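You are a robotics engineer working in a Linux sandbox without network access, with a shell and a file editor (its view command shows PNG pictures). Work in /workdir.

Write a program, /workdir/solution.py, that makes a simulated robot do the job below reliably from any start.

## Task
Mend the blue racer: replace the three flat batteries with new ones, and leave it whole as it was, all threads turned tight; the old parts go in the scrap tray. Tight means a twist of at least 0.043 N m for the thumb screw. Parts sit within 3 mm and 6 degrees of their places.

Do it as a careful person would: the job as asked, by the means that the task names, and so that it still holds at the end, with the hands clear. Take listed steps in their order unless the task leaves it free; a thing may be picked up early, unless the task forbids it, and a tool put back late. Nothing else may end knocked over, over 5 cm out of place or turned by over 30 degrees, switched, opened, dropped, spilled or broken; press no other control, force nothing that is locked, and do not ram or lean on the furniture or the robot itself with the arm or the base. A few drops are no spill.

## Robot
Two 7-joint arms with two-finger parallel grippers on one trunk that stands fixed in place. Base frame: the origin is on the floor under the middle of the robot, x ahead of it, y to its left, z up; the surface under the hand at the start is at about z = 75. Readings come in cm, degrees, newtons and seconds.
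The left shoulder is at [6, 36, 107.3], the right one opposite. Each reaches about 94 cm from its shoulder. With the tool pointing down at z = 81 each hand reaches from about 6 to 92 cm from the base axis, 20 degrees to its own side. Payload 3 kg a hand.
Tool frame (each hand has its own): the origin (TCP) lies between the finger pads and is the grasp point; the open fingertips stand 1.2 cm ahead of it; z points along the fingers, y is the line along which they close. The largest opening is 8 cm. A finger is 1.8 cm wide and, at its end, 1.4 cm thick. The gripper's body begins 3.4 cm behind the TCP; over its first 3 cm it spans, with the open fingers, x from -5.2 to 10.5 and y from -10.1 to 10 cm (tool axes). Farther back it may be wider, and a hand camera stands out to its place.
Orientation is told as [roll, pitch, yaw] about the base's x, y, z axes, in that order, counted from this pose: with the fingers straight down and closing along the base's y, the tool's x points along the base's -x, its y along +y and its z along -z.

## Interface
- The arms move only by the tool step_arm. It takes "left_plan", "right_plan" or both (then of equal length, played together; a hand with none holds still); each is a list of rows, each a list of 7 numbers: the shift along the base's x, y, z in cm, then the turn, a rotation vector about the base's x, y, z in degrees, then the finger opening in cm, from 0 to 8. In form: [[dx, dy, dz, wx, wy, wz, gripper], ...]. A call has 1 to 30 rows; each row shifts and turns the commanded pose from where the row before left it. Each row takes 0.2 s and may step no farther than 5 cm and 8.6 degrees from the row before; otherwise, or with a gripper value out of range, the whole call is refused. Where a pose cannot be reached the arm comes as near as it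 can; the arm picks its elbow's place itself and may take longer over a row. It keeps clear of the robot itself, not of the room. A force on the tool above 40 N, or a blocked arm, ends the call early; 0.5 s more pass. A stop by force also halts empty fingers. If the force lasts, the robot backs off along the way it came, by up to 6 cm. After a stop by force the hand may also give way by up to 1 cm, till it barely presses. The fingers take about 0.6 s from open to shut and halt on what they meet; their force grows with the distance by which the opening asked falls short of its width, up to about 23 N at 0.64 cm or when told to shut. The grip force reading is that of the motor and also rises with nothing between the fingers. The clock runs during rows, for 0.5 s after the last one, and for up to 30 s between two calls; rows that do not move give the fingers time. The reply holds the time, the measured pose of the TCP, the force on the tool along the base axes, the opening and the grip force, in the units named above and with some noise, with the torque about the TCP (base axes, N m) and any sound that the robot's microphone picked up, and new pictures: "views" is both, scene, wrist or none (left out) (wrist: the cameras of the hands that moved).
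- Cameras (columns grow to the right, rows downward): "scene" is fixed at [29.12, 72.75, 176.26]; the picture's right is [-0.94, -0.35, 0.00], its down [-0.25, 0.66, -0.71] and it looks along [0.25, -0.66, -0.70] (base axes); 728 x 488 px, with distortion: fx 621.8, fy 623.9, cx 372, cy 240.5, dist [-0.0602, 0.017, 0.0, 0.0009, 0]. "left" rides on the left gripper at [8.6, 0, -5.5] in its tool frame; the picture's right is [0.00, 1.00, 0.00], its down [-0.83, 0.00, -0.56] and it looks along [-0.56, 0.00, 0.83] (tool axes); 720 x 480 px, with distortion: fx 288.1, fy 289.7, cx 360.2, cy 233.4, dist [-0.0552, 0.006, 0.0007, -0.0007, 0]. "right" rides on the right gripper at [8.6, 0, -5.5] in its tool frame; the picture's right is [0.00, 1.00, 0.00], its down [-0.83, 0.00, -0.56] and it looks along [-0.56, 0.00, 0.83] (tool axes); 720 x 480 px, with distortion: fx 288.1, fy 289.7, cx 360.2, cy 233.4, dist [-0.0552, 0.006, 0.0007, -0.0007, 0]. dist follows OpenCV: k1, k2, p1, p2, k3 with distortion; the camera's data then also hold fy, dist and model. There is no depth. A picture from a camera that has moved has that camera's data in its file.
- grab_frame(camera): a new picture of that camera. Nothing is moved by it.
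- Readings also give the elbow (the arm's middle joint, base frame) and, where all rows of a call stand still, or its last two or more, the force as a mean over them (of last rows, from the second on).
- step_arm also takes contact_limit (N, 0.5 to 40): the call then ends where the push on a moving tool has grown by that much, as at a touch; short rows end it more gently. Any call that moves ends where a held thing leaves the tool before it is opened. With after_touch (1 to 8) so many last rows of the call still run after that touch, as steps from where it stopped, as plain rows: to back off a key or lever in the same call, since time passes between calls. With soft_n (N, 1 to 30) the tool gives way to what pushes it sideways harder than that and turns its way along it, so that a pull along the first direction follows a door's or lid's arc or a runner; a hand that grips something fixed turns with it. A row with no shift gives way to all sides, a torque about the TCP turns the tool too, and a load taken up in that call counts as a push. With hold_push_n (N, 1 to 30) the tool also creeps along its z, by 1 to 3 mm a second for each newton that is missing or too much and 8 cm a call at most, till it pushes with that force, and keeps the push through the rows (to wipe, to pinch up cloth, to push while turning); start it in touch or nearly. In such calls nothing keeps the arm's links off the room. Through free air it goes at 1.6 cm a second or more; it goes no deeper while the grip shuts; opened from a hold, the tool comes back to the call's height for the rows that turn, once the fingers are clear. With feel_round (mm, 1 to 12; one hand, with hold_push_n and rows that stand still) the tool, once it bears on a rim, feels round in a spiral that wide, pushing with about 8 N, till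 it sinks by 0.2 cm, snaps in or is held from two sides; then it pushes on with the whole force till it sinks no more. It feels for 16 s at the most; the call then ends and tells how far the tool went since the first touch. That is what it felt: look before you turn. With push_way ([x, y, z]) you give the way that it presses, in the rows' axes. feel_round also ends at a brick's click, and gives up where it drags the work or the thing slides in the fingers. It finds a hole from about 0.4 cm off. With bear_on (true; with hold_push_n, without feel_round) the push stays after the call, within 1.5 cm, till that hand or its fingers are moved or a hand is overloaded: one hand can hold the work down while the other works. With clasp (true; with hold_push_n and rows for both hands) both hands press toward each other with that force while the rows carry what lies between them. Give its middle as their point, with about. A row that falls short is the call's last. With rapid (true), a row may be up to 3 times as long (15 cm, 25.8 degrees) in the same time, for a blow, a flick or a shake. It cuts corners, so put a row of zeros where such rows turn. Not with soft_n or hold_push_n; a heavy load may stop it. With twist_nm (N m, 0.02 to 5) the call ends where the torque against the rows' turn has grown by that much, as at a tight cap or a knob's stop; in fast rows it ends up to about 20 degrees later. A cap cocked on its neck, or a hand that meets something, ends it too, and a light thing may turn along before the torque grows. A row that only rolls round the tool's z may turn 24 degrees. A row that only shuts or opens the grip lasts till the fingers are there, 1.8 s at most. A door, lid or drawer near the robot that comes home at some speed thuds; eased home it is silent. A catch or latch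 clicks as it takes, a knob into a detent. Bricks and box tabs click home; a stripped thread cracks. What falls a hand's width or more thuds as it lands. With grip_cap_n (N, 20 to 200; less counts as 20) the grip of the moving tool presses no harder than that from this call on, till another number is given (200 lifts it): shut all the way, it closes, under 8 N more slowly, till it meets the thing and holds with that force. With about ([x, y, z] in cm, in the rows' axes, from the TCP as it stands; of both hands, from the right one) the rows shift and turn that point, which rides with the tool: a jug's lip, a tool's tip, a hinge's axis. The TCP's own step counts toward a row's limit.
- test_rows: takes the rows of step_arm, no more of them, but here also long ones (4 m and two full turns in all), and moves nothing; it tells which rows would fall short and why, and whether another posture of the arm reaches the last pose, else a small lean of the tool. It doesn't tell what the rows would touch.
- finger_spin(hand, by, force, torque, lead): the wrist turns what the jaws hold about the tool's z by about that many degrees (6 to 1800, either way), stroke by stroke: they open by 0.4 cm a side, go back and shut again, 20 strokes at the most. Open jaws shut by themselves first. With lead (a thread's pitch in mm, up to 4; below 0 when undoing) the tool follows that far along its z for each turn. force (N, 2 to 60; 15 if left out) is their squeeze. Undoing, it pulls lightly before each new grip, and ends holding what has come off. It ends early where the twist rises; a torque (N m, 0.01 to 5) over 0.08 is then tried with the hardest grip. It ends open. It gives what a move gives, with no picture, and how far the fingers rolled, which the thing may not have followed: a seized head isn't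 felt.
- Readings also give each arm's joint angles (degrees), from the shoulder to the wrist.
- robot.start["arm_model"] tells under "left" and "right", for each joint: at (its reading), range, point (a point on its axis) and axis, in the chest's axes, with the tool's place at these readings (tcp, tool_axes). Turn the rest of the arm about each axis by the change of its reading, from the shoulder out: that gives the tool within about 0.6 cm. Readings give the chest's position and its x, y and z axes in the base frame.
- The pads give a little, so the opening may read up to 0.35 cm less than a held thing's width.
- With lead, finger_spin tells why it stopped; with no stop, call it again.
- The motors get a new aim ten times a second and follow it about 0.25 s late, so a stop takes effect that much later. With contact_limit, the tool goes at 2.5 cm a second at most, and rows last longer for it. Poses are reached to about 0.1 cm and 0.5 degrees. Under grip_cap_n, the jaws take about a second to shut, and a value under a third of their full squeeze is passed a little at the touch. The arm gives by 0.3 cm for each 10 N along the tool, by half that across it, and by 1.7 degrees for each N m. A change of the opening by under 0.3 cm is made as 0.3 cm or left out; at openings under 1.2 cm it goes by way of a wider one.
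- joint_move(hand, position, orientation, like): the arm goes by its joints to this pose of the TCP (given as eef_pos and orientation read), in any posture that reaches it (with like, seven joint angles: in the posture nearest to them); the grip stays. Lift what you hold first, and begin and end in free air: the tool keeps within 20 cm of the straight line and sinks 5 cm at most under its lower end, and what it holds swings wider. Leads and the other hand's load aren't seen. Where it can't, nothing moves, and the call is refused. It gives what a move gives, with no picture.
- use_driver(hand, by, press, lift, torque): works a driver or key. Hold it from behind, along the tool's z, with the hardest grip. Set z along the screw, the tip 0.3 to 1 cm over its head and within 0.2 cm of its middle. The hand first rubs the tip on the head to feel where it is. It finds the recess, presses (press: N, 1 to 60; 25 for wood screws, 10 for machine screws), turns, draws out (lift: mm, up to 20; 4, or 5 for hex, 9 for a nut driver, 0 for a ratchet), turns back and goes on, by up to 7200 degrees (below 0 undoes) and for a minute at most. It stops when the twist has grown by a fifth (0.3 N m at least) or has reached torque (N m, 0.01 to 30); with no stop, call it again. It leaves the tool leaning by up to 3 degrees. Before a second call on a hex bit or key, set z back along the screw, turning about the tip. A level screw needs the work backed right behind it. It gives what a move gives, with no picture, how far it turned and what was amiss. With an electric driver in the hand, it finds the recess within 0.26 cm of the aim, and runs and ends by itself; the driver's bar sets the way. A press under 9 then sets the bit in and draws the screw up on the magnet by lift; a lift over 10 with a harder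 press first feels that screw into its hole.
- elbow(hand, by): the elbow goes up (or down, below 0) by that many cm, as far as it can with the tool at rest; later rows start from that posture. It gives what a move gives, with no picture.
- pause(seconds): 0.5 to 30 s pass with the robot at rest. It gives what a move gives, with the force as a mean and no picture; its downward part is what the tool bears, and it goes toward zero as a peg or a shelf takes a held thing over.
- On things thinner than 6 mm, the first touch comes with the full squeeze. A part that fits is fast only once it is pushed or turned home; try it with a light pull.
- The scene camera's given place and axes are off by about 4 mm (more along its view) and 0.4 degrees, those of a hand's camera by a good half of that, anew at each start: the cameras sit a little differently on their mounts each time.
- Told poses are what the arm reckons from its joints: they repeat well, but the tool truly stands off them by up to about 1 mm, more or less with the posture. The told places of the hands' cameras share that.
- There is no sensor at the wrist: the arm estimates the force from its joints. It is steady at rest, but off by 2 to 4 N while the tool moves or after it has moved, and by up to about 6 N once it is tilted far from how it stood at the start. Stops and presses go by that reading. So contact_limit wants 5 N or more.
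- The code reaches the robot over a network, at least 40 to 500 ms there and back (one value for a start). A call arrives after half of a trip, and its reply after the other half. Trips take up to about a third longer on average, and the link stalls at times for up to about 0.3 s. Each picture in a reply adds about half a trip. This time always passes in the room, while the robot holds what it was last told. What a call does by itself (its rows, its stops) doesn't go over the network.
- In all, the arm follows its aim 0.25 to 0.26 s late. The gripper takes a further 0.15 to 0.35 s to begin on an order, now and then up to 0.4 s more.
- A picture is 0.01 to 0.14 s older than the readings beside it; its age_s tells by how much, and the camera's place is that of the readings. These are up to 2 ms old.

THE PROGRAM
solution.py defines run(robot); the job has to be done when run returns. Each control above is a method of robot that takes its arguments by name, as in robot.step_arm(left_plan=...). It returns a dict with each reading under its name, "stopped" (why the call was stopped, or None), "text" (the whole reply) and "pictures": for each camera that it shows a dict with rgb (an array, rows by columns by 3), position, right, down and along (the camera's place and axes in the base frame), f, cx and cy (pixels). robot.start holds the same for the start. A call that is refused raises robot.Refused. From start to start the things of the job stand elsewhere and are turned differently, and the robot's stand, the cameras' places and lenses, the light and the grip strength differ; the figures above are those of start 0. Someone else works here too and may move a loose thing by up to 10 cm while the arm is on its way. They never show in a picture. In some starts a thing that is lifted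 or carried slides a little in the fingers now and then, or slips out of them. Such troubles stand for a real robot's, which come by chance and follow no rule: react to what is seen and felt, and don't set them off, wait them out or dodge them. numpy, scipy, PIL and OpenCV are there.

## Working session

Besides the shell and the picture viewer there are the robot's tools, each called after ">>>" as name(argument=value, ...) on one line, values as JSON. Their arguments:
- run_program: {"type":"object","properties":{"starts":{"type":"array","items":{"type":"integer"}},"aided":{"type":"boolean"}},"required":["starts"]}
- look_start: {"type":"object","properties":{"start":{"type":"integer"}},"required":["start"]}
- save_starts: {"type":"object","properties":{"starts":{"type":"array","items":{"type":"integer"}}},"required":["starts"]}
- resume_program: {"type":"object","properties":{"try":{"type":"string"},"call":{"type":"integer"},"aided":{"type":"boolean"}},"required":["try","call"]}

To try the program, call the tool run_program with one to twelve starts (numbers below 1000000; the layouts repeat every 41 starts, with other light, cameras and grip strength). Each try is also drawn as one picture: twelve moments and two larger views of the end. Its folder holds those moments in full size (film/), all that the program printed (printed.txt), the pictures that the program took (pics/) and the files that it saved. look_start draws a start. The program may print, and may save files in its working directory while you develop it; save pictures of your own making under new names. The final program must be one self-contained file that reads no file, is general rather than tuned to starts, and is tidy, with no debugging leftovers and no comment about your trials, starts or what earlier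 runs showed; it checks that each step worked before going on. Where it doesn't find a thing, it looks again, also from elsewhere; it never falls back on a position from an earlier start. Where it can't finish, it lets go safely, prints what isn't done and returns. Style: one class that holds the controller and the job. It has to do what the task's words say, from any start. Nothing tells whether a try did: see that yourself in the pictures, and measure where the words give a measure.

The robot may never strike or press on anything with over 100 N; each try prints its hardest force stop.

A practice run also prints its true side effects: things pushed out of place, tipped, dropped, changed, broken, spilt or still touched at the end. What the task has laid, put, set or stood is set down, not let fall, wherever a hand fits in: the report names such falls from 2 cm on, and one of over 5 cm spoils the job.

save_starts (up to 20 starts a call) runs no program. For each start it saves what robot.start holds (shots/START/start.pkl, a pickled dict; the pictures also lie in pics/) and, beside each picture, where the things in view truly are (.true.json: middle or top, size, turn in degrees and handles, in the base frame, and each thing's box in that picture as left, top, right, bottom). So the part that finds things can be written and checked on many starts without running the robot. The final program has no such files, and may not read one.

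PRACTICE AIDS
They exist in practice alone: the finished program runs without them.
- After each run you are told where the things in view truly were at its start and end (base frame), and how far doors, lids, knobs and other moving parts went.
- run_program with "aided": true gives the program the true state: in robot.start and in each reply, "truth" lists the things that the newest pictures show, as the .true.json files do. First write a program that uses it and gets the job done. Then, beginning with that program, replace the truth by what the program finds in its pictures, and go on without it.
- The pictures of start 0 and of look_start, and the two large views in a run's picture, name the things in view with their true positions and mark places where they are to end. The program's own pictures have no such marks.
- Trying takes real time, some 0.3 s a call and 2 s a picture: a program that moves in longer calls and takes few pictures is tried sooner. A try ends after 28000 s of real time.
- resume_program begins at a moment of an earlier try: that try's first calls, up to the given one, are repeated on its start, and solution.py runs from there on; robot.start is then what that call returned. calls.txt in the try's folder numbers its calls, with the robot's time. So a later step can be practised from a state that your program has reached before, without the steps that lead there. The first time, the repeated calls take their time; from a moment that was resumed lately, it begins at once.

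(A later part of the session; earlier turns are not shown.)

```bash
cd /workdir && sed -n 860,1270p final.py
```

```text
    def calibrate(self):
        """Finds how the camera sits on the hand at work, from views of the hole in the
        stand, whose height is felt. Returns the views."""
        self.move(opening=3)
        views = self.look_round(place(self.car, (-2, 5, 0)), 13, (40, -70), back=2)
        marks = [SEATED_HEAD, SWITCH, STAND_HOLE]
        self.car = fit(views, [*marks, MAT], self.car, [1, 1, 0, 0, 0, 2], 3).frame
        views += self.look_round(place(self.car, (-5, 3, 0)), 7, (-180, -90, 0))
        hole = place(self.car, (*STAND, STAND_TOP))
        for turn, yaw in enumerate((55, -30, -120, -200)):
            aim = wound(self.hand, np.r_[hole + 5.5 * UP, yaw * SIDE[self.hand], 0])
            if turn == 0:
                self.travel(aim)
            self.descend(aim)
            views.append(self.look())
        sightings = [(view, fit([view], [STAND_HOLE], self.car, [1, 1, 0, 0, 0, 0], 1.1))
                     for view in views]
        sightings = [(view, project(view, place(found.frame, (*STAND, STAND_TOP))))
                     for view, found in sightings if found.match > .6]
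        if len(sightings) < 5:
            raise RuntimeError("the stand does not show")

        def adjust(hole, height_doubt):
            def errors(x):
                gaps = [project(mounted(view, x[:6]), hole + x[6:]) - pixel
                        for view, pixel in sightings]
                return np.r_[np.ravel(gaps), x[:6] / .6, x[8] / height_doubt]
            solved = least_squares(errors, np.zeros(9), loss="cauchy", x_scale=.1)
            if np.median(abs(solved.fun[:-7])) > .8:
                raise RuntimeError("the views of the stand do not agree")
            return solved.x[:6], hole + solved.x[6:]

        aim = wound(self.hand, np.r_[hole + FINGERTIP * UP, 0, 0])
        if reach_left(self.hand, frame_of(aim)) > 1:
            aim[:3] = adjust(hole, 2)[1] + FINGERTIP * UP
            self.go(raised(aim, 4.2), opening=0)
            self.descend(raised(aim, 1.2))
            if not self.touch(2.2):
                raise RuntimeError("the stand is not felt")
            hole = np.r_[aim[:2], self.stance()[2] - FINGERTIP]
            self.lift(4)
        self.mount[self.hand], hole = adjust(hole, .01)
        views = [mounted(view, self.mount[self.hand]) for view in views]
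        self.car[:3, 3] += hole - place(self.car, (*STAND, STAND_TOP))
        found = fit(views[:5], marks, self.car, [.4, .4, 0, 0, 0, 2], .5)
        if found.match < .45:
            raise RuntimeError("the racer is not where it seemed to be")
        self.car = found.frame
        return views[:3]

    # ----------------------------------------------------------------------- planning

    def obstacles(self, but):
        """The blocks of the jig and of all loose things but one, for intrusion()."""
        blocks = [(self.car, block) for block in JIG]
        for thing in self.things:
            if thing.seen and thing is not but:
                level = frame_of(stance_of(thing.frame) * [1, 1, 1, 1, 0])
                own = [block_round(place(within(level, thing.frame), shape))
                       for shape, _ in thing.looks[0]]
                blocks += [(level, block) for block in (TRAY_WALLS if thing is self.tray else own)]
        return (np.array([np.linalg.inv(frame @ pose((x, y, top)))[:3]
                          for frame, (x, y, _, _, top) in blocks]),
                np.array([block[2:4] for _, block in blocks])[..., None])

    def strain(self, hand, stance, opening, obstacles):
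        """How awkward a stance is: by stretch, twist, lack of room and mishaps at it."""
        frame, roll = frame_of(stance), abs(wrist_roll(hand, stance))
        reach = reach_left(hand, frame)
        points = place(frame, np.concatenate([PALM - .3 * UP, *fingers(opening)]))
        mishaps = sum(np.linalg.norm((stance - miss) / [1.5, 1.5, 4, 20, 15]) < 1
                      for miss in self.misses)
        return (.02 * max(15 - reach, 0) + 60 * max(.4 - reach, 0) + .004 * roll + 15 * mishaps
                + 3 * max(roll - 160, 0) + 80 * intrusion(obstacles, points, .15))

    def plan_place(self, hand, thing, grasp, width, goals, obstacles, limit=np.inf):
        """The easiest stance that brings a held thing to one of the ranked goals."""
        best = SimpleNamespace(cost=limit)
        for crowding, goal in goals:
            if crowding >= best.cost:
                break
            _, _, _, yaw, lean = stance_of(goal @ np.linalg.inv(grasp))
            for tilt in tilts(24) if thing.rolls and abs(grasp[1, 0]) > .9 else [lean]:
                cost = crowding + .1 * abs(tilt) + 10 * max(abs(tilt) - 58, 0)
                if cost < best.cost:
                    at = goal[:3, 3] - place(pose(yaw=yaw, tilt=tilt), grasp[:3, 3])
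                    aim = wound(hand, np.r_[at, yaw, tilt])
                    cost += self.strain(hand, aim, width + .8, obstacles)
                    if self.held and thing.rolls:
                        cost += .005 * abs(aim[3] - self.stance()[3])
                    if cost < best.cost:
                        best = SimpleNamespace(cost=cost, aim=aim, goal=goal)
        return best

    def grips_on(self, thing, frame):
        """All ways for either hand to take hold of a thing at a frame."""
        _, _, _, yaw, lean = stance_of(frame)
        on_end = thing is self.screw and abs(frame[2, 2]) > .8
        if on_end:
            lean = 0 if frame[2, 2] > 0 else 180
        for grip, yaw in product(thing.grips, range(0, 180, 15) if on_end else [yaw]):
            if on_end and grip.skew:
                continue
            point, yaw = place(frame, (grip.along, 0, 0)), yaw + grip.skew
            squared = pose(point, yaw, 0 if grip.turn else lean) @ pose((-grip.along, 0, 0))
            slope = 0 if on_end else abs(frame[2, 0 if grip.turn else 1])
            most = 0 if on_end and not lean else grip.tilt
            for half_turn, tilt in product((0, 180), tilts(most)):
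                pad = np.array([grip.aside, 0, grip.bite + slope * grip.width / 2 - FINGERTIP])
                if thing is self.screw and tilt:
                    # A tilted finger holds it nearer to its low corner, to clear the ground.
                    room = (height_at_rest(thing, lean) - .26) / abs(np.sin(np.radians(tilt)))
                    pad[0] = -np.sign(tilt) * np.clip(room - .9, -.7, 0)
                tool = pose(point, yaw + grip.turn + half_turn, tilt) @ pose(-pad)
                for hand in SIDE:
                    yield SimpleNamespace(
                        hand=hand, aim=wound(hand, stance_of(tool)), grip=grip, tool=tool,
                        frame=squared, opening=min(grip.width + 1.4 + .05 * abs(grip.skew), 7.6),
                        cost=(grip.cost + 4 * abs(tilt) / max(grip.tilt, 1) + 60 * slope
                              + (hand != self.hand)))

    def plan_grip(self, thing, frame, goals, extra=lambda plan: 0, limit=HOPELESS):
        """The easiest grip on a thing at a frame that also serves for one of the goals.
        Where there is none, its cost is the limit."""
        obstacles, best = self.obstacles(thing), SimpleNamespace(cost=limit)
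        goals = ranked(thing, goals, obstacles)
        for plan in sorted(self.grips_on(thing, frame), key=lambda each: each.cost):
            if plan.cost >= best.cost:
                break
            plan.cost += self.strain(plan.hand, plan.aim, plan.opening, obstacles) + extra(plan)
            plan.grasp, spare = within(plan.tool, plan.frame), best.cost - plan.cost
            placing = self.plan_place(plan.hand, thing, plan.grasp, plan.grip.width, goals,
                                      obstacles, spare)
            if placing.cost < spare:
                plan.cost, best = plan.cost + placing.cost, plan
        return best

    def plan_take(self, thing, goals, extra):
        """The grip to take a thing in, and the free places on one of which it has to be laid
        first if no easy grip serves for the goals."""
        plan = self.plan_grip(thing, thing.frame, goals,
                              lambda each: extra(each) + HOPELESS * (abs(each.grip.skew) > 45))
        if plan.cost < EASY:
            return plan, None
        rests = [rest for rest in self.rests(thing) if distance(rest, thing.frame) > 3]
        limit = min(plan.cost - 10, EASY + 5)
        handy = [rest for rest in rests
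                 if self.plan_grip(thing, rest, goals, limit=limit).cost < limit]
        for via in (handy, rests) if plan.cost >= HOPELESS else [handy]:
            detour = self.plan_grip(thing, thing.frame, via) if via else plan
            if detour.cost + 10 < plan.cost:
                return detour, via
        return plan, None

    def plan_drag(self, thing):
        """The level shift that opens a thing up to a much easier grip, and the stance that
        sets a fingertip on the thing for it. None if there is no such shift."""
        obstacles, rests = self.obstacles(thing), self.rests(thing)
        points, lie = place(thing.frame, bulk_of(thing)), thing.frame
        top = np.r_[lie[:2, 3], points[np.hypot(*(points - lie[:3, 3]).T[:2]) < 1, 2].max()]
        if thing is self.cover and lie[2, 2] < .9:
            lie = pose((*top[:2], rests[0][2, 3]), stance_of(lie)[3])
        best = SimpleNamespace(aim=None, cost=self.plan_grip(thing, thing.frame, rests).cost - 10)
        for shift in ring(2, 3.5):
            frame = pose(shift) @ lie
            swept = np.r_[points + shift / 2, place(frame, bulk_of(thing))] + .3 * UP
            cost = (30 * intrusion(obstacles, swept, 0)
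                    + .5 * min(distance(frame, rest) for rest in rests))
            cost += self.plan_grip(thing, frame, rests, limit=best.cost - cost).cost
            if cost >= best.cost:
                continue
            for hand, yaw, tilt, side in product(SIDE, range(0, 360, 15), (0, 20, -20, 40, -40),
                                                 (0, 4.7, -4.7)):
                corner = (-.9 * np.sign(tilt), side, FINGERTIP)
                aim = wound(hand, stance_of(pose(top, yaw, tilt) @ pose(corner)))
                opening = 8 if side else 0
                strain = .1 * abs(tilt) + max(self.strain(hand, stance, opening, obstacles)
                                              for stance in (aim, shifted(aim, shift)))
                if cost + strain < best.cost:
                    best = SimpleNamespace(cost=cost + strain, hand=hand, aim=aim, opening=opening,
                                           shift=shift)
        return None if best.aim is None else best

    def way_out(self, thing):
        """The level shift that frees a thing just taken from what hangs over it."""
        points = np.concatenate([place(thing.grasp, hull_of(thing)), PALM, *fingers(thing.width)])
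        points, obstacles = place(self.tool(), points) + 1.6 * UP, self.obstacles(thing)
        return min([np.zeros(3), *ring(1, 2.5, 4.5)], key=lambda shift:
                   intrusion(obstacles, points + shift, .2) + .02 * np.linalg.norm(shift))

    def rests(self, thing):
        return [self.car @ pose((x, y, BOARD + height_at_rest(thing, tilt)), yaw, tilt)
                for x, y, yaw, tilt in thing.rests]

    def on_car(self, frames):
        return [self.car @ frame for frame in frames]

    # ----------------------------------------------------------------------- handling

    def reach_for(self, thing, plan):
        """Brings the open fingers round a thing, checking on the way that it is there."""
        self.use(plan.hand)
        self.travel(plan.aim, plan.opening)
        planned = thing.frame

        def aim():
            shift = stance_of(thing.frame) - stance_of(planned)
            shift[3] = (shift[3] + 180) % 360 - 180
            return plan.aim + shift * [1, 1, 1, 1, 0]

        self.sight(thing, 1.5)
        self.descend(raised(aim(), 2.3))
        self.sight(thing, .7)
        self.settle(raised(aim(), 1.5))
        if self.lift(aim()[2] - self.stance()[2], step=.2, contact_limit=6):
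            if self.stance()[2] > aim()[2] + .15 + max(plan.grip.bite, 0) / 2:
                thing.seen, thing.settled = thing.seat is not None, False
                raise RuntimeError(f"the fingers do not get round {thing.name}")
            self.lift(.1)
        else:
            self.settle(aim())

    def sight(self, thing, span):
        """Makes sure of a thing's place: by the car if it is seated there, else by itself.
        One that is hidden, or that a search has just found again in its place, need not show."""
        views = [self.look()]
        if thing.seat is None:
            line = outline(self.beside_car(views, thing.frame[2, 3])[0], thing.frame,
                           thing.looks[0][0][0], np.eye(3))
            hidden = line is None or len(line[0]) < RIM_POINTS / 3
            thing.seen = hidden or self.see(thing, views, span) or thing.settled
            if not thing.seen:
                raise RuntimeError(f"{thing.name} is not where it was")
            return
        marks = [SWITCH, TAB_HOLE if thing is self.cover else THREAD_HOLE]
        found = fit(views, marks, self.car, [.3, .3, 0, 0, 0, 0], .9)
        if found.match > .55 and distance(found.frame, self.car) > .3:
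            self.car = found.frame
        thing.frame = self.car @ thing.seat
        if thing is not self.cover:
            self.see(thing, views, .3)

    def close_on(self, thing, plan):
        thing.settled = thing.lifted = False
        self.move(opening=0, wait=3)
        leeway = .12 + .05 * plan.grip.width + abs(plan.grip.skew) / 150
        if abs(self.width() - plan.grip.width) > leeway:
            thing.seen, thing.seat = False, None
            raise RuntimeError(f"the fingers have missed {thing.name}")
        # The pads square the thing up and centre it between them.
        thing.grasp = plan.grasp.copy()
        if not plan.grip.skew:
            thing.grasp[[0, 2], 3] = within(self.tool(), thing.frame)[[0, 2], 3]
        thing.width, thing.seat, self.held = self.width(), None, thing

    def in_bay(self, cell):
        frame = within(self.car, cell.frame)
        return (abs(frame[:3, 3] - [0, 0, -.1]) < [2.9, .5, .3]).all() and abs(frame[1, 0]) > .99

    def lift_out(self, cell, plan):
        """In the bay only the rims of a battery's ends stand above the contacts. It is
        lifted by these on to the ledge beside the bay, and takes a full grip there."""
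        floor = self.stance()
        self.touch(.8)
        floor[2] = min(self.stance()[2], self.car[2, 3] + FINGERTIP + .2)
        for height in (CONTACT_TOP, CONTACT_TOP + .1):
            self.move(opening=plan.opening)
            self.settle(raised(floor, height - .01 * abs(floor[4])), .15, 8)
            self.move(opening=0, wait=3)
            if self.width() < 5.1:
                break
        self.close_on(cell, plan)
        obstacles = self.obstacles(cell)
        ledge = min((shifted(floor, self.car[:3, :3] @ [x, LEDGE, .25]) for x in (-1.25, 1.25)),
                    key=lambda stance: self.strain(self.hand, stance, 5.8, obstacles))
        self.lift(1.25, step=.2)
        self.go(raised(ledge, 1.3), step=.7)
        self.touch(1)
        self.held, cell.frame = None, self.tool() @ cell.grasp
        cell.frame[2, 3] = floor[2] - FINGERTIP + height_at_rest(cell, 0)
        self.move(opening=5.8)
        self.lift(ledge[2] - self.stance()[2], step=.3, contact_limit=6)
        self.close_on(cell, plan)

    def pick(self, thing, plan):
        """Shuts the fingers on a thing, and lifts it clear."""
        if thing is self.cover and self.is_covered():
            return self.unlatch(plan)
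        if plan.grip is RIM_GRIP and self.in_bay(thing):
            self.lift_out(thing, plan)
        else:
            self.close_on(thing, plan)
            self.look()
        shift = self.way_out(thing)
        if shift.any():
            self.lift(.4)
            self.move([*shift, 0, 0], step=.4, contact_limit=6)
        self.lift(.8 if thing.rolls else 1.6, step=.4)

    def drag(self, thing, plan):
        """Draws a thing out of a nook, with a fingertip pressed on it."""
        self.use(plan.hand)
        self.misses.append(plan.aim)
        self.travel(plan.aim, plan.opening)
        self.descend(raised(plan.aim, 1))
        if self.touch(1.8):
            self.move(wait=5, hold_push_n=7, push_way=[0, 0, -1])
            self.move([*plan.shift, 0, 0], step=.25, hold_push_n=7, push_way=[0, 0, -1])
            thing.frame = pose((self.stance() - plan.aim)[:3] * [1, 1, 0]) @ thing.frame
        self.lift(2, step=.5)
        thing.seen = False

    def take(self, thing, goals, extra=lambda plan: 0):
        """Picks a thing up in a grip that serves for one of the goals. If there is no such
        grip, the thing is first dragged, or laid on a free place, to where there is one."""
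        for _ in range(5):
            if not thing.seen:
                self.search(thing)
            plan, via = self.plan_take(thing, goals(), extra)
            awkward = thing.seat is None and plan.cost > (EASY if self.misses else AWKWARD)
            dragging = awkward and self.plan_drag(thing)
            if dragging:
                self.drag(thing, dragging)
                continue
            if plan.cost >= HOPELESS:
                raise LookupError(f"{thing.name} lies where no hand gets at it")
            self.misses.append(plan.aim)
            self.reach_for(thing, plan)
            self.pick(thing, plan)
            self.misses.pop()
            if via is None:
                return
            self.lay(via)
            thing.seen = False
        raise RuntimeError(f"{thing.name} gives no good grip")

    def aim_for(self, goals):
        thing, obstacles = self.held, self.obstacles(self.held)
        return self.plan_place(self.hand, thing, thing.grasp, thing.width,
                               ranked(thing, goals, obstacles), obstacles)

    def lower(self, goal, depth, force=5):
        """Lowers the held thing on a goal from just above it, until it bears. Returns by
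        how much it then stands too high."""
        aim = self.aim_for([goal]).aim
        self.settle(raised(aim, depth))
        self.touch(depth + .2 + .04 * force, force)
        return self.stance()[2] - aim[2]

    def press(self, top, tilt, force):
        """Presses with shut fingers where a thing's top should be. Returns by how much it
        then stands too high."""
        aim = np.r_[top + FINGERTIP * UP, self.stance()[3], tilt]
        self.go(raised(aim, 1), opening=0)
        self.touch(1.2 + .05 * force, force)
        excess = self.stance()[2] - aim[2]
        self.lift(1.1 + .05 * force)
        return excess

    def release(self, room=.8):
        thing, self.held = self.held, None
        thing.frame, thing.seen = self.tool() @ thing.grasp, True
        self.move(opening=min(thing.width + room, 8), wait=2)
        self.lift(3, step=1)

    def lay(self, goals, allowance=.5):
        """Lays the held thing down at the handiest of the goals."""
        lowest = min(goal[2, 3] for goal in goals)
        for _ in range(3):
            plan = self.aim_for(goals)
            self.travel(raised(plan.aim, 2))
            if abs(plan.aim[3] - self.stance()[3]) > 5:
                raise RuntimeError("the hand does not get to its place")
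            self.look()
            stopped = self.lift(plan.aim[2] + 2 - self.stance()[2], step=.5, contact_limit=9)
            if not stopped and self.lower(plan.goal, 1.5) + plan.goal[2, 3] < lowest + allowance:
                return self.release(1.4 if self.held is self.cover else .8)
            goals = [goal for goal in goals if distance(goal, plan.goal) > 1.5] or goals
        raise RuntimeError(f"there is no room to lay {self.held.name} down")

    def insert(self, goals, marks, shifts, allowance, force=5):
        """Brings the held thing into a place on the car or its board that fits it closely.
        Where it stands too high, it is tried again after each of the shifts."""
        plan = self.aim_for(self.on_car(goals))
        goal = within(self.car, plan.goal)
        self.travel(raised(plan.aim, 2.6))
        if marks and not self.see_car([self.look()], marks):
            self.find_marks(marks)
            self.travel(raised(self.aim_for([self.car @ goal]).aim, 2.6))
        self.descend(raised(self.aim_for([self.car @ goal]).aim, 2.2))
        view = self.look()
        if marks:
            self.see_car([view], marks)
        for shift in [np.zeros(3), *shifts]:
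            excess = self.lower(self.car @ pose(shift) @ goal, 1.3, force)
            if excess < allowance or "snap" in self.reading["text"]:
                return
            self.lift(.8)
            self.look()
        raise RuntimeError(f"{self.held.name} does not go into its place")

    def find_marks(self, marks):
        """Looks for marks of the car from other sides, and then for the car as a whole."""
        for _ in range(2):
            middle = np.mean([shape.mean(0) for shape, _ in marks], 0) * [1, 1, 0]
            views = self.look_round(place(self.car, middle), 8, (0, -90, -180), back=3)
            if any([self.see_car([view], marks) for view in views]):
                return
            height = self.car[2, 3]
            views = self.find_car(views)
            self.car[2, 3] = height
```

```bash
cd /workdir && sed -n 1270,1650p final.py
```

```text
            self.car[2, 3] = height
            self.car = fit(views, [SWITCH, STAND_HOLE, *marks], self.car,
                           [1, 1, 0, 0, 0, 2], 1.2).frame
        raise RuntimeError("the marks on the racer do not show")

    def clear_hand(self):
        """Lays down what the hand holds, and takes the hand up and out of harm's way."""
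        thing = self.held
        if thing:
            try:
                self.lay(self.rests(thing))
            except RuntimeError as trouble:
                print(trouble)
            if self.held:
                self.lift(-15, step=.3, contact_limit=6)
                self.release()
            thing.seen = False
        if self.hand:
            self.move(opening=max(self.opening[self.hand], self.width() + .8)
                      if self.width() < 7.2 else 8)
            self.lift(max(self.car[2, 3] + 6 - self.stance()[2], 0), step=1)

    def persist(self, step):
        self.misses = []
        for _ in range(7):
            try:
                return step()
            except RuntimeError as trouble:
                print(trouble)
                self.clear_hand()
        raise LookupError("a step keeps going wrong")

    # ---------------------------------------------------------------------- the steps

    def add(self, kind, seat, seated=False):
        thing = SimpleNamespace(**kind, frame=self.car @ seat, home=self.car @ seat,
                                seat=seat if seated else None, seen=True, settled=False,
                                lifted=False)
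        self.things.append(thing)
        return thing

    def survey(self):
        """Finds the car, calibrates both hands on it, and takes stock of the board."""
        starts = {hand: self.look(hand, self.robot.start["pictures"][hand]) for hand in SIDE}
        self.find_car(list(starts.values()))
        views, first = [], None
        for hand in (self.hand, OTHER[self.hand]):
            self.use(hand)
            views += self.calibrate()
            first = self.car.copy() if first is None else first
            if distance(first, self.car) < .5:
                self.offset[hand] += (first - self.car)[:3, 3]
                self.car = first.copy()
            self.move(opening=8)
            views += self.look_round(place(self.car, (16 * SIDE[hand], 9, 0)), 14, (-20, -120))
            self.park(hand)
            views += [self.look(), mounted(starts[hand], self.mount[hand])]
        self.first_views, self.things = views, []
        self.screw = self.add(SCREW, pose((*THREAD, SCREW_TIGHT)), seated=True)
        self.cover = self.add(COVER, COVER_SEAT, seated=True)
        self.flat = [self.add(FLAT_CELL, pose((x, 0, -.1), 90), seated=True) for x in sorted(SLOTS)]
        self.new = [self.add(NEW_CELL, clip) for clip in CLIPS]
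        self.tray = self.add(TRAY, pose((0, 10, BOARD + 1.5)))
        found = self.recognise(self.tray, views, self.car[:3, 3], 35)
        if found.score > SURE:
            self.tray.frame = found.frame
        else:
            self.search(self.tray)

    def over_thread(self, height, roll=0):
        """The upright stance over the thread, with the fingertips at a height."""
        stance = np.r_[place(self.car, (*THREAD, height + FINGERTIP)), 0, 0]
        stance[3] = SIDE[self.hand] * (roll - wrist_roll(self.hand, stance))
        return stance

    def feel_head(self):
        """The height of the screw's head above the chassis."""
        aim = self.over_thread(SCREW_LOOSE + 1)
        self.go(raised(aim, .5))
        self.go(aim, opening=0)
        self.touch(1.6)
        height = self.stance()[2] - FINGERTIP - self.car[2, 3]
        self.lift(1.2)
        return height

    def surround_head(self, height):
        """Brings the open fingers round the screw's head, with their tips at a height."""
        self.go(self.over_thread(self.head_height + .5), opening=2.6)
        self.descend(self.over_thread(height))
        self.settle(self.over_thread(height))

    def strokes(self, count, way):
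        """Turns the screw by wrist strokes; upward of zero the way undoes it."""
        for _ in range(count):
            self.move([0, 0, 0, self.over_thread(0)[3] - 144 * way - self.stance()[3], 0], 2.6)
            self.move([0, 0, 0, 288 * way, 0], 0)
            if abs(self.width() - 1.47) > .3:
                raise RuntimeError("the fingers have missed the screw")

    def centre_on_head(self):
        """Finds the screw's head from two opposite sides, so that the errors cancel."""
        head = (disc(.77, self.head_height - 2 * HALF_HEAD, self.head_height, THREAD), WARM)
        frames = []
        self.travel(self.over_thread(3, -90), 3)
        for roll in (-90, 90):
            self.descend(self.over_thread(3, roll))
            found = fit([self.look()], [head], self.car, [.5, .5, 0, 0, 0, 0], .6)
            if found.match < .5:
                return False
            frames.append(found.frame)
        self.car[:2, 3] = np.mean(frames, 0)[:2, 3]
        return True

    def screw_hand(self):
        frame = self.car @ pose((*THREAD, 2.4))
        return max(SIDE, key=lambda hand: reach_left(hand, frame))

    def unscrew(self):
        self.screw.seen = False
        self.use(self.screw_hand())
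        if not self.centre_on_head():
            self.find_marks([SWITCH, SEATED_HEAD])
            raise RuntimeError("the screw's head does not show")
        self.head_height = self.feel_head()
        self.tight_height = self.tight_height or self.head_height
        for count in (8, 3, 3):
            self.surround_head(self.tight_height - .2)
            self.strokes(count, 1)
            self.move(opening=2.6)
            self.lift(1.5)
            self.head_height = self.feel_head()
            if self.head_height > self.tight_height + .3:
                break
        else:
            raise RuntimeError("the screw does not come loose")
        self.surround_head(self.head_height - .575)
        self.strokes(1, 1)
        self.move(opening=2.6)
        self.lift(2)
        self.screw.seat, self.screw.seen = None, True
        self.screw.frame = self.car @ pose((*THREAD, self.head_height - HALF_HEAD))

    def stands_in(self, hole, height):
        screw = within(self.car, self.screw.frame)
        return screw[2, 2] > .9 and distance(screw, pose((*hole, height))) < .7

    def stand_screw(self):
        """Puts the screw, from wherever it is, upright in its stand."""
        screw, goals = self.screw, upright(STAND, SCREW_STOOD)
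        if not screw.seen:
            self.search(screw)
            if self.stands_in(THREAD, (SCREW_LOOSE + SCREW_TIGHT) / 2):
                self.unscrew()
        if self.stands_in(STAND, SCREW_STOOD):
            return
        self.take(screw, lambda: self.on_car(goals))
        self.insert(goals, [STAND_HOLE], ring(.12), .65)
        self.release(1.4)
        screw.frame, views = self.car @ goals[0], [self.look()]
        if not self.see(screw, views, .3) or screw_lie(views, screw.frame[:3, 3])[2, 2] < .9:
            self.search(screw)
        if not self.stands_in(STAND, SCREW_STOOD):
            raise RuntimeError("the screw does not stand in its stand")

    def is_covered(self):
        seat = within(self.car @ COVER_SEAT, self.cover.frame)
        return np.linalg.norm(seat[:3, 3]) < .5 and seat[0, 0] > .99

    def unlatch(self, plan):
        """Pulls the cover off its catch, while the other hand holds the car down."""
        other = OTHER[self.hand]
        press = self.holding_stance(other, plan.aim)
        outside = press + [-3, 12 * SIDE[other], 10, 0, 0]
        try:
            self.go(outside, other, opening=3)
            self.go(raised(press, 1.6), other, step=2)
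            if not self.touch(2.6, 6, other) or abs(self.stance(other)[2] - press[2]) > .5:
                raise RuntimeError("the other hand does not feel the racer")
            self.move(hand=other, wait=8, hold_push_n=15, bear_on=True, push_way=[0, 0, -1])
            self.close_on(self.cover, plan)
            gap = self.stance()[2] - self.stance(other)[2]
            self.lift(1.2, step=.1)
            if self.stance()[2] - self.stance(other)[2] < gap + .8:
                self.go(plan.aim, step=.3)
                self.cover.seat, self.held = COVER_SEAT, None
                self.move(opening=plan.opening)
                raise RuntimeError("the cover does not come off its catch")
        finally:
            held, self.held = self.held, None
            self.move([0, 3 * SIDE[other], 4, 0, 0], hand=other, step=2)
            self.move(outside - self.stance(other), hand=other)
            self.park(other)
            self.held = held

    def holding_stance(self, hand, facing):
        """The stance that presses on the chassis in front of the other hand's stance."""
        end = np.sign(frame_of(facing)[:3, 0] @ self.car[:3, 0])
        return wound(hand, stance_of(self.car @ pose((8.7 * end, 0, 1.5), 90 + 90 * end, -28)))

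    def room_to_hold(self, plan):
        """The cost of a grip on the seated cover that leaves the other hand no way in."""
        if not self.is_covered():
            return 0
        other = OTHER[plan.hand]
        press = frame_of(self.holding_stance(other, plan.aim))
        in_the_way = plan.tool[1, 0] * SIDE[plan.hand] > 0 or plan.aim[4] > 1
        return (HOPELESS * (in_the_way or plan.grip.along != 0)
                + 20 * max(.4 - reach_left(other, press), 0))

    def remove_cover(self):
        if not self.cover.seen:
            self.search(self.cover)
        if self.cover.frame[2, 3] < self.car[2, 3] + BOARD + .8:
            return
        self.take(self.cover, lambda: self.rests(self.cover), self.room_to_hold)
        self.lay(self.rests(self.cover))

    def in_tray(self, cell):
        return (abs(within(self.tray.frame, cell.frame)[:3, 3]) < [5, 4, 1.6]).all()

    def see_tray(self):
        load = [cell for cell in self.flat if cell.seen and self.in_tray(cell)]
        before = self.tray.frame
        if not self.see(self.tray, [self.look()], 1.5):
            self.search(self.tray)
        for cell in load:
            cell.frame = pose((self.tray.frame - before)[:3, 3]) @ cell.frame

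    def count_scrap(self):
        """Finds anew those batteries that show in the tray."""
        out = [cell for cell in self.flat if cell.seat is None]
        for cell in out:
            cell.seen = False
        self.move(opening=8)
        views = self.look_round(self.tray.frame[:3, 3], 13, (60, -20, -100, -180), back=-3)
        for cell in out:
            found = self.recognise(cell, views, self.tray.frame[:3, 3], 6)
            if found.score > 2 * DOUBTFUL:
                cell.frame, cell.seen = found.frame, True

    def scrap(self, cell):
        def lanes():
            return [self.tray.frame @ lane for lane in TRAY_LANES]

        if not cell.seen and distance(cell.frame, self.tray.frame) < 12:
            self.count_scrap()
        if not cell.seen:
            self.search(cell)
        if self.in_tray(cell):
            return
        self.take(cell, lanes)
        self.travel(raised(self.aim_for(lanes()).aim, 4.5))
        self.see_tray()
        self.lay(lanes(), 1.6)
        self.travel(self.stance())
        self.see_tray()
        self.see(cell, [self.look()], .6)
        if not self.in_tray(cell):
            cell.seen = False
            raise RuntimeError("a flat battery has missed the tray")

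    def read_bay(self):
        """Reads from the marks in the empty bay on which side each slot has its plus."""
        self.use(max(SIDE, key=lambda hand: reach_left(hand, self.car) + 3 * (hand == self.hand)))
        views = self.look_round(self.car[:3, 3], 6, (-90, -180, 0), back=-2)
        for slot in SLOTS:
            match = {side: fit(views, [plus_mark(slot, side)], self.car,
                               [.1, .1, 0, 0, 0, 0], .2).match for side in (1, -1)}
            self.plus[slot] = max(match, key=match.get)
            if match[self.plus[slot]] < match[-self.plus[slot]] + .2:
                self.find_marks([SWITCH, THREAD_HOLE])
                raise RuntimeError("the marks in the bay do not show")
        marks = [SWITCH, THREAD_HOLE, *(plus_mark(*mark) for mark in self.plus.items())]
        self.car = fit(views, marks, self.car, [.2, .2, 0, 0, 0, .5]).frame

    def cell_seat(self, slot):
        return pose((slot, -.08 * self.plus[slot], -.1), 90 * self.plus[slot])

    def fill(self, slot):
        seat = self.cell_seat(slot)
        spare = [cell for cell in self.new if cell.seat is None]
        for cell in spare:
            if not cell.seen:
                self.search(cell)
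        mouth = pose(UP * (CONTACT_TOP + FULL_GRIP.bite - seat[2, 3])) @ seat
        cell = min(spare, key=lambda each: self.plan_grip(each, each.frame, [self.car @ mouth]).cost
                   - HOPELESS * (each.frame[2, 3] > self.car[2, 3] - 1))
        self.take(cell, lambda: [self.car @ mouth], lambda plan: HOPELESS * (not plan.grip.turn))
        marks = [plus_mark(x, self.plus[x]) for x in SLOTS[SLOTS.index(slot):]]
        self.insert([mouth], marks, grid([0], (.1, -.1, .2, -.2), [0]), .22)
        self.release()
        cell.frame, views = self.car @ seat, [self.look()]
        shows = (self.see(cell, views, .3) and distance(cell.frame, self.car @ seat) < .6
                 and band(views, cell.frame, cell.band) > CONTRAST)
        cell.frame = self.car @ seat
        if not shows or abs(self.press(cell.frame[:3, 3] + .7 * UP, self.stance()[4], 7)) > .27:
            cell.seen = False
            raise RuntimeError("a new battery does not lie in its slot")
        cell.seat = seat

    def refit_cover(self):
        """Pushes the cover on. It is home if it snaps, or lies flush once it is pressed."""
        self.remove_cover()
        self.take(self.cover, lambda: [self.car @ COVER_SEAT],
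                  lambda plan: HOPELESS * abs(plan.grip.along) + 2 * abs(plan.aim[4]))
        self.insert([COVER_SEAT], [], ring(.15, .3), .08, force=16)
        snapped = "snap" in self.reading["text"]
        self.release(1.5)
        if not snapped and any(self.press(place(self.car, (x, 0, COVER_TOP)), 0, 20) > .1
                               for x in (0, -3.5, 3.5)):
            self.cover.seen = False
            raise RuntimeError("the cover does not lie flush")
        self.cover.seat, self.cover.frame = COVER_SEAT, self.car @ COVER_SEAT

    def start_screw(self):
        """Takes the screw from its stand, and turns it into its thread."""
        screw, goals = self.screw, upright(THREAD, SCREW_LOOSE)
        self.stand_screw()
        self.take(screw, lambda: self.on_car(goals))
        self.insert(goals, [TAB_HOLE], ring(.1, .2), .22)
        self.release(1.2)
        screw.seen, self.head_height = False, SCREW_LOOSE + HALF_HEAD
        self.use(self.screw_hand())
        if not self.centre_on_head():
            raise RuntimeError("the screw has not stayed in its hole")
        for _ in range(3):
            self.surround_head(self.tight_height - .2)
            self.strokes(6, -1)
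            self.move(opening=2.6)
            self.lift(1.5)
            self.head_height = self.feel_head()
            if self.head_height < self.tight_height + .27:
                return
        raise RuntimeError("the screw has not caught its thread")

    def tighten(self):
        aim = self.over_thread(self.tight_height - .2)
        self.go(raised(aim, 1.5), opening=2.6)
        stops = 0
        for _ in range(6):
            aim[3] = self.stance()[3]
            self.settle(aim)
            self.reading = self.robot.finger_spin(hand=self.hand, by=540, force=20, lead=.7,
                                                  torque=.06)
            self.opening[self.hand] = self.width()
            stops += "twist" in (self.reading["stopped"] or "")
            if stops == 2:
                break
        self.move(opening=2.6)
        self.lift(1.5)
        if stops < 2 or abs(self.feel_head() - self.tight_height) > .1:
            raise RuntimeError("the screw is not tight yet")

    def run(self):
        steps = [("find the racer", self.survey),
                 ("undo the thumb screw", self.unscrew),
                 ("put the screw in its stand", self.stand_screw),
                 ("take the cover off", self.remove_cover),
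                 *[(f"scrap flat battery {k + 1}", lambda k=k: self.scrap(self.flat[k]))
                   for k in range(3)],
                 ("read the bay's marks", self.read_bay),
                 *[(f"fit new battery {k + 1}", lambda k=k: self.fill(SLOTS[k])) for k in range(3)],
                 ("put the cover back", self.refit_cover),
                 ("put the thumb screw back", self.start_screw),
                 ("tighten the thumb screw", self.tighten)]
        try:
            while steps:
                self.persist(steps[0][1])
                steps.pop(0)
            print("The racer is mended.")
        except (LookupError, self.robot.Refused) as trouble:
            print(f"Stopped: {trouble}. Not done: {', '.join(name for name, _ in steps)}.")
            self.clear_hand()
        if self.hand:
            self.park(self.hand)


def run(robot):
    BatteryChange(robot).run()
```

```bash
cd /workdir && cmp final.py solution.py && cp solution.py sol_058.py && grep -n "open(\|import os\|pickle\|truth" solution.py; python3 -m pyflakes solution.py 2>&1 | head
```

```text
python3.13: No module named pyflakes
```

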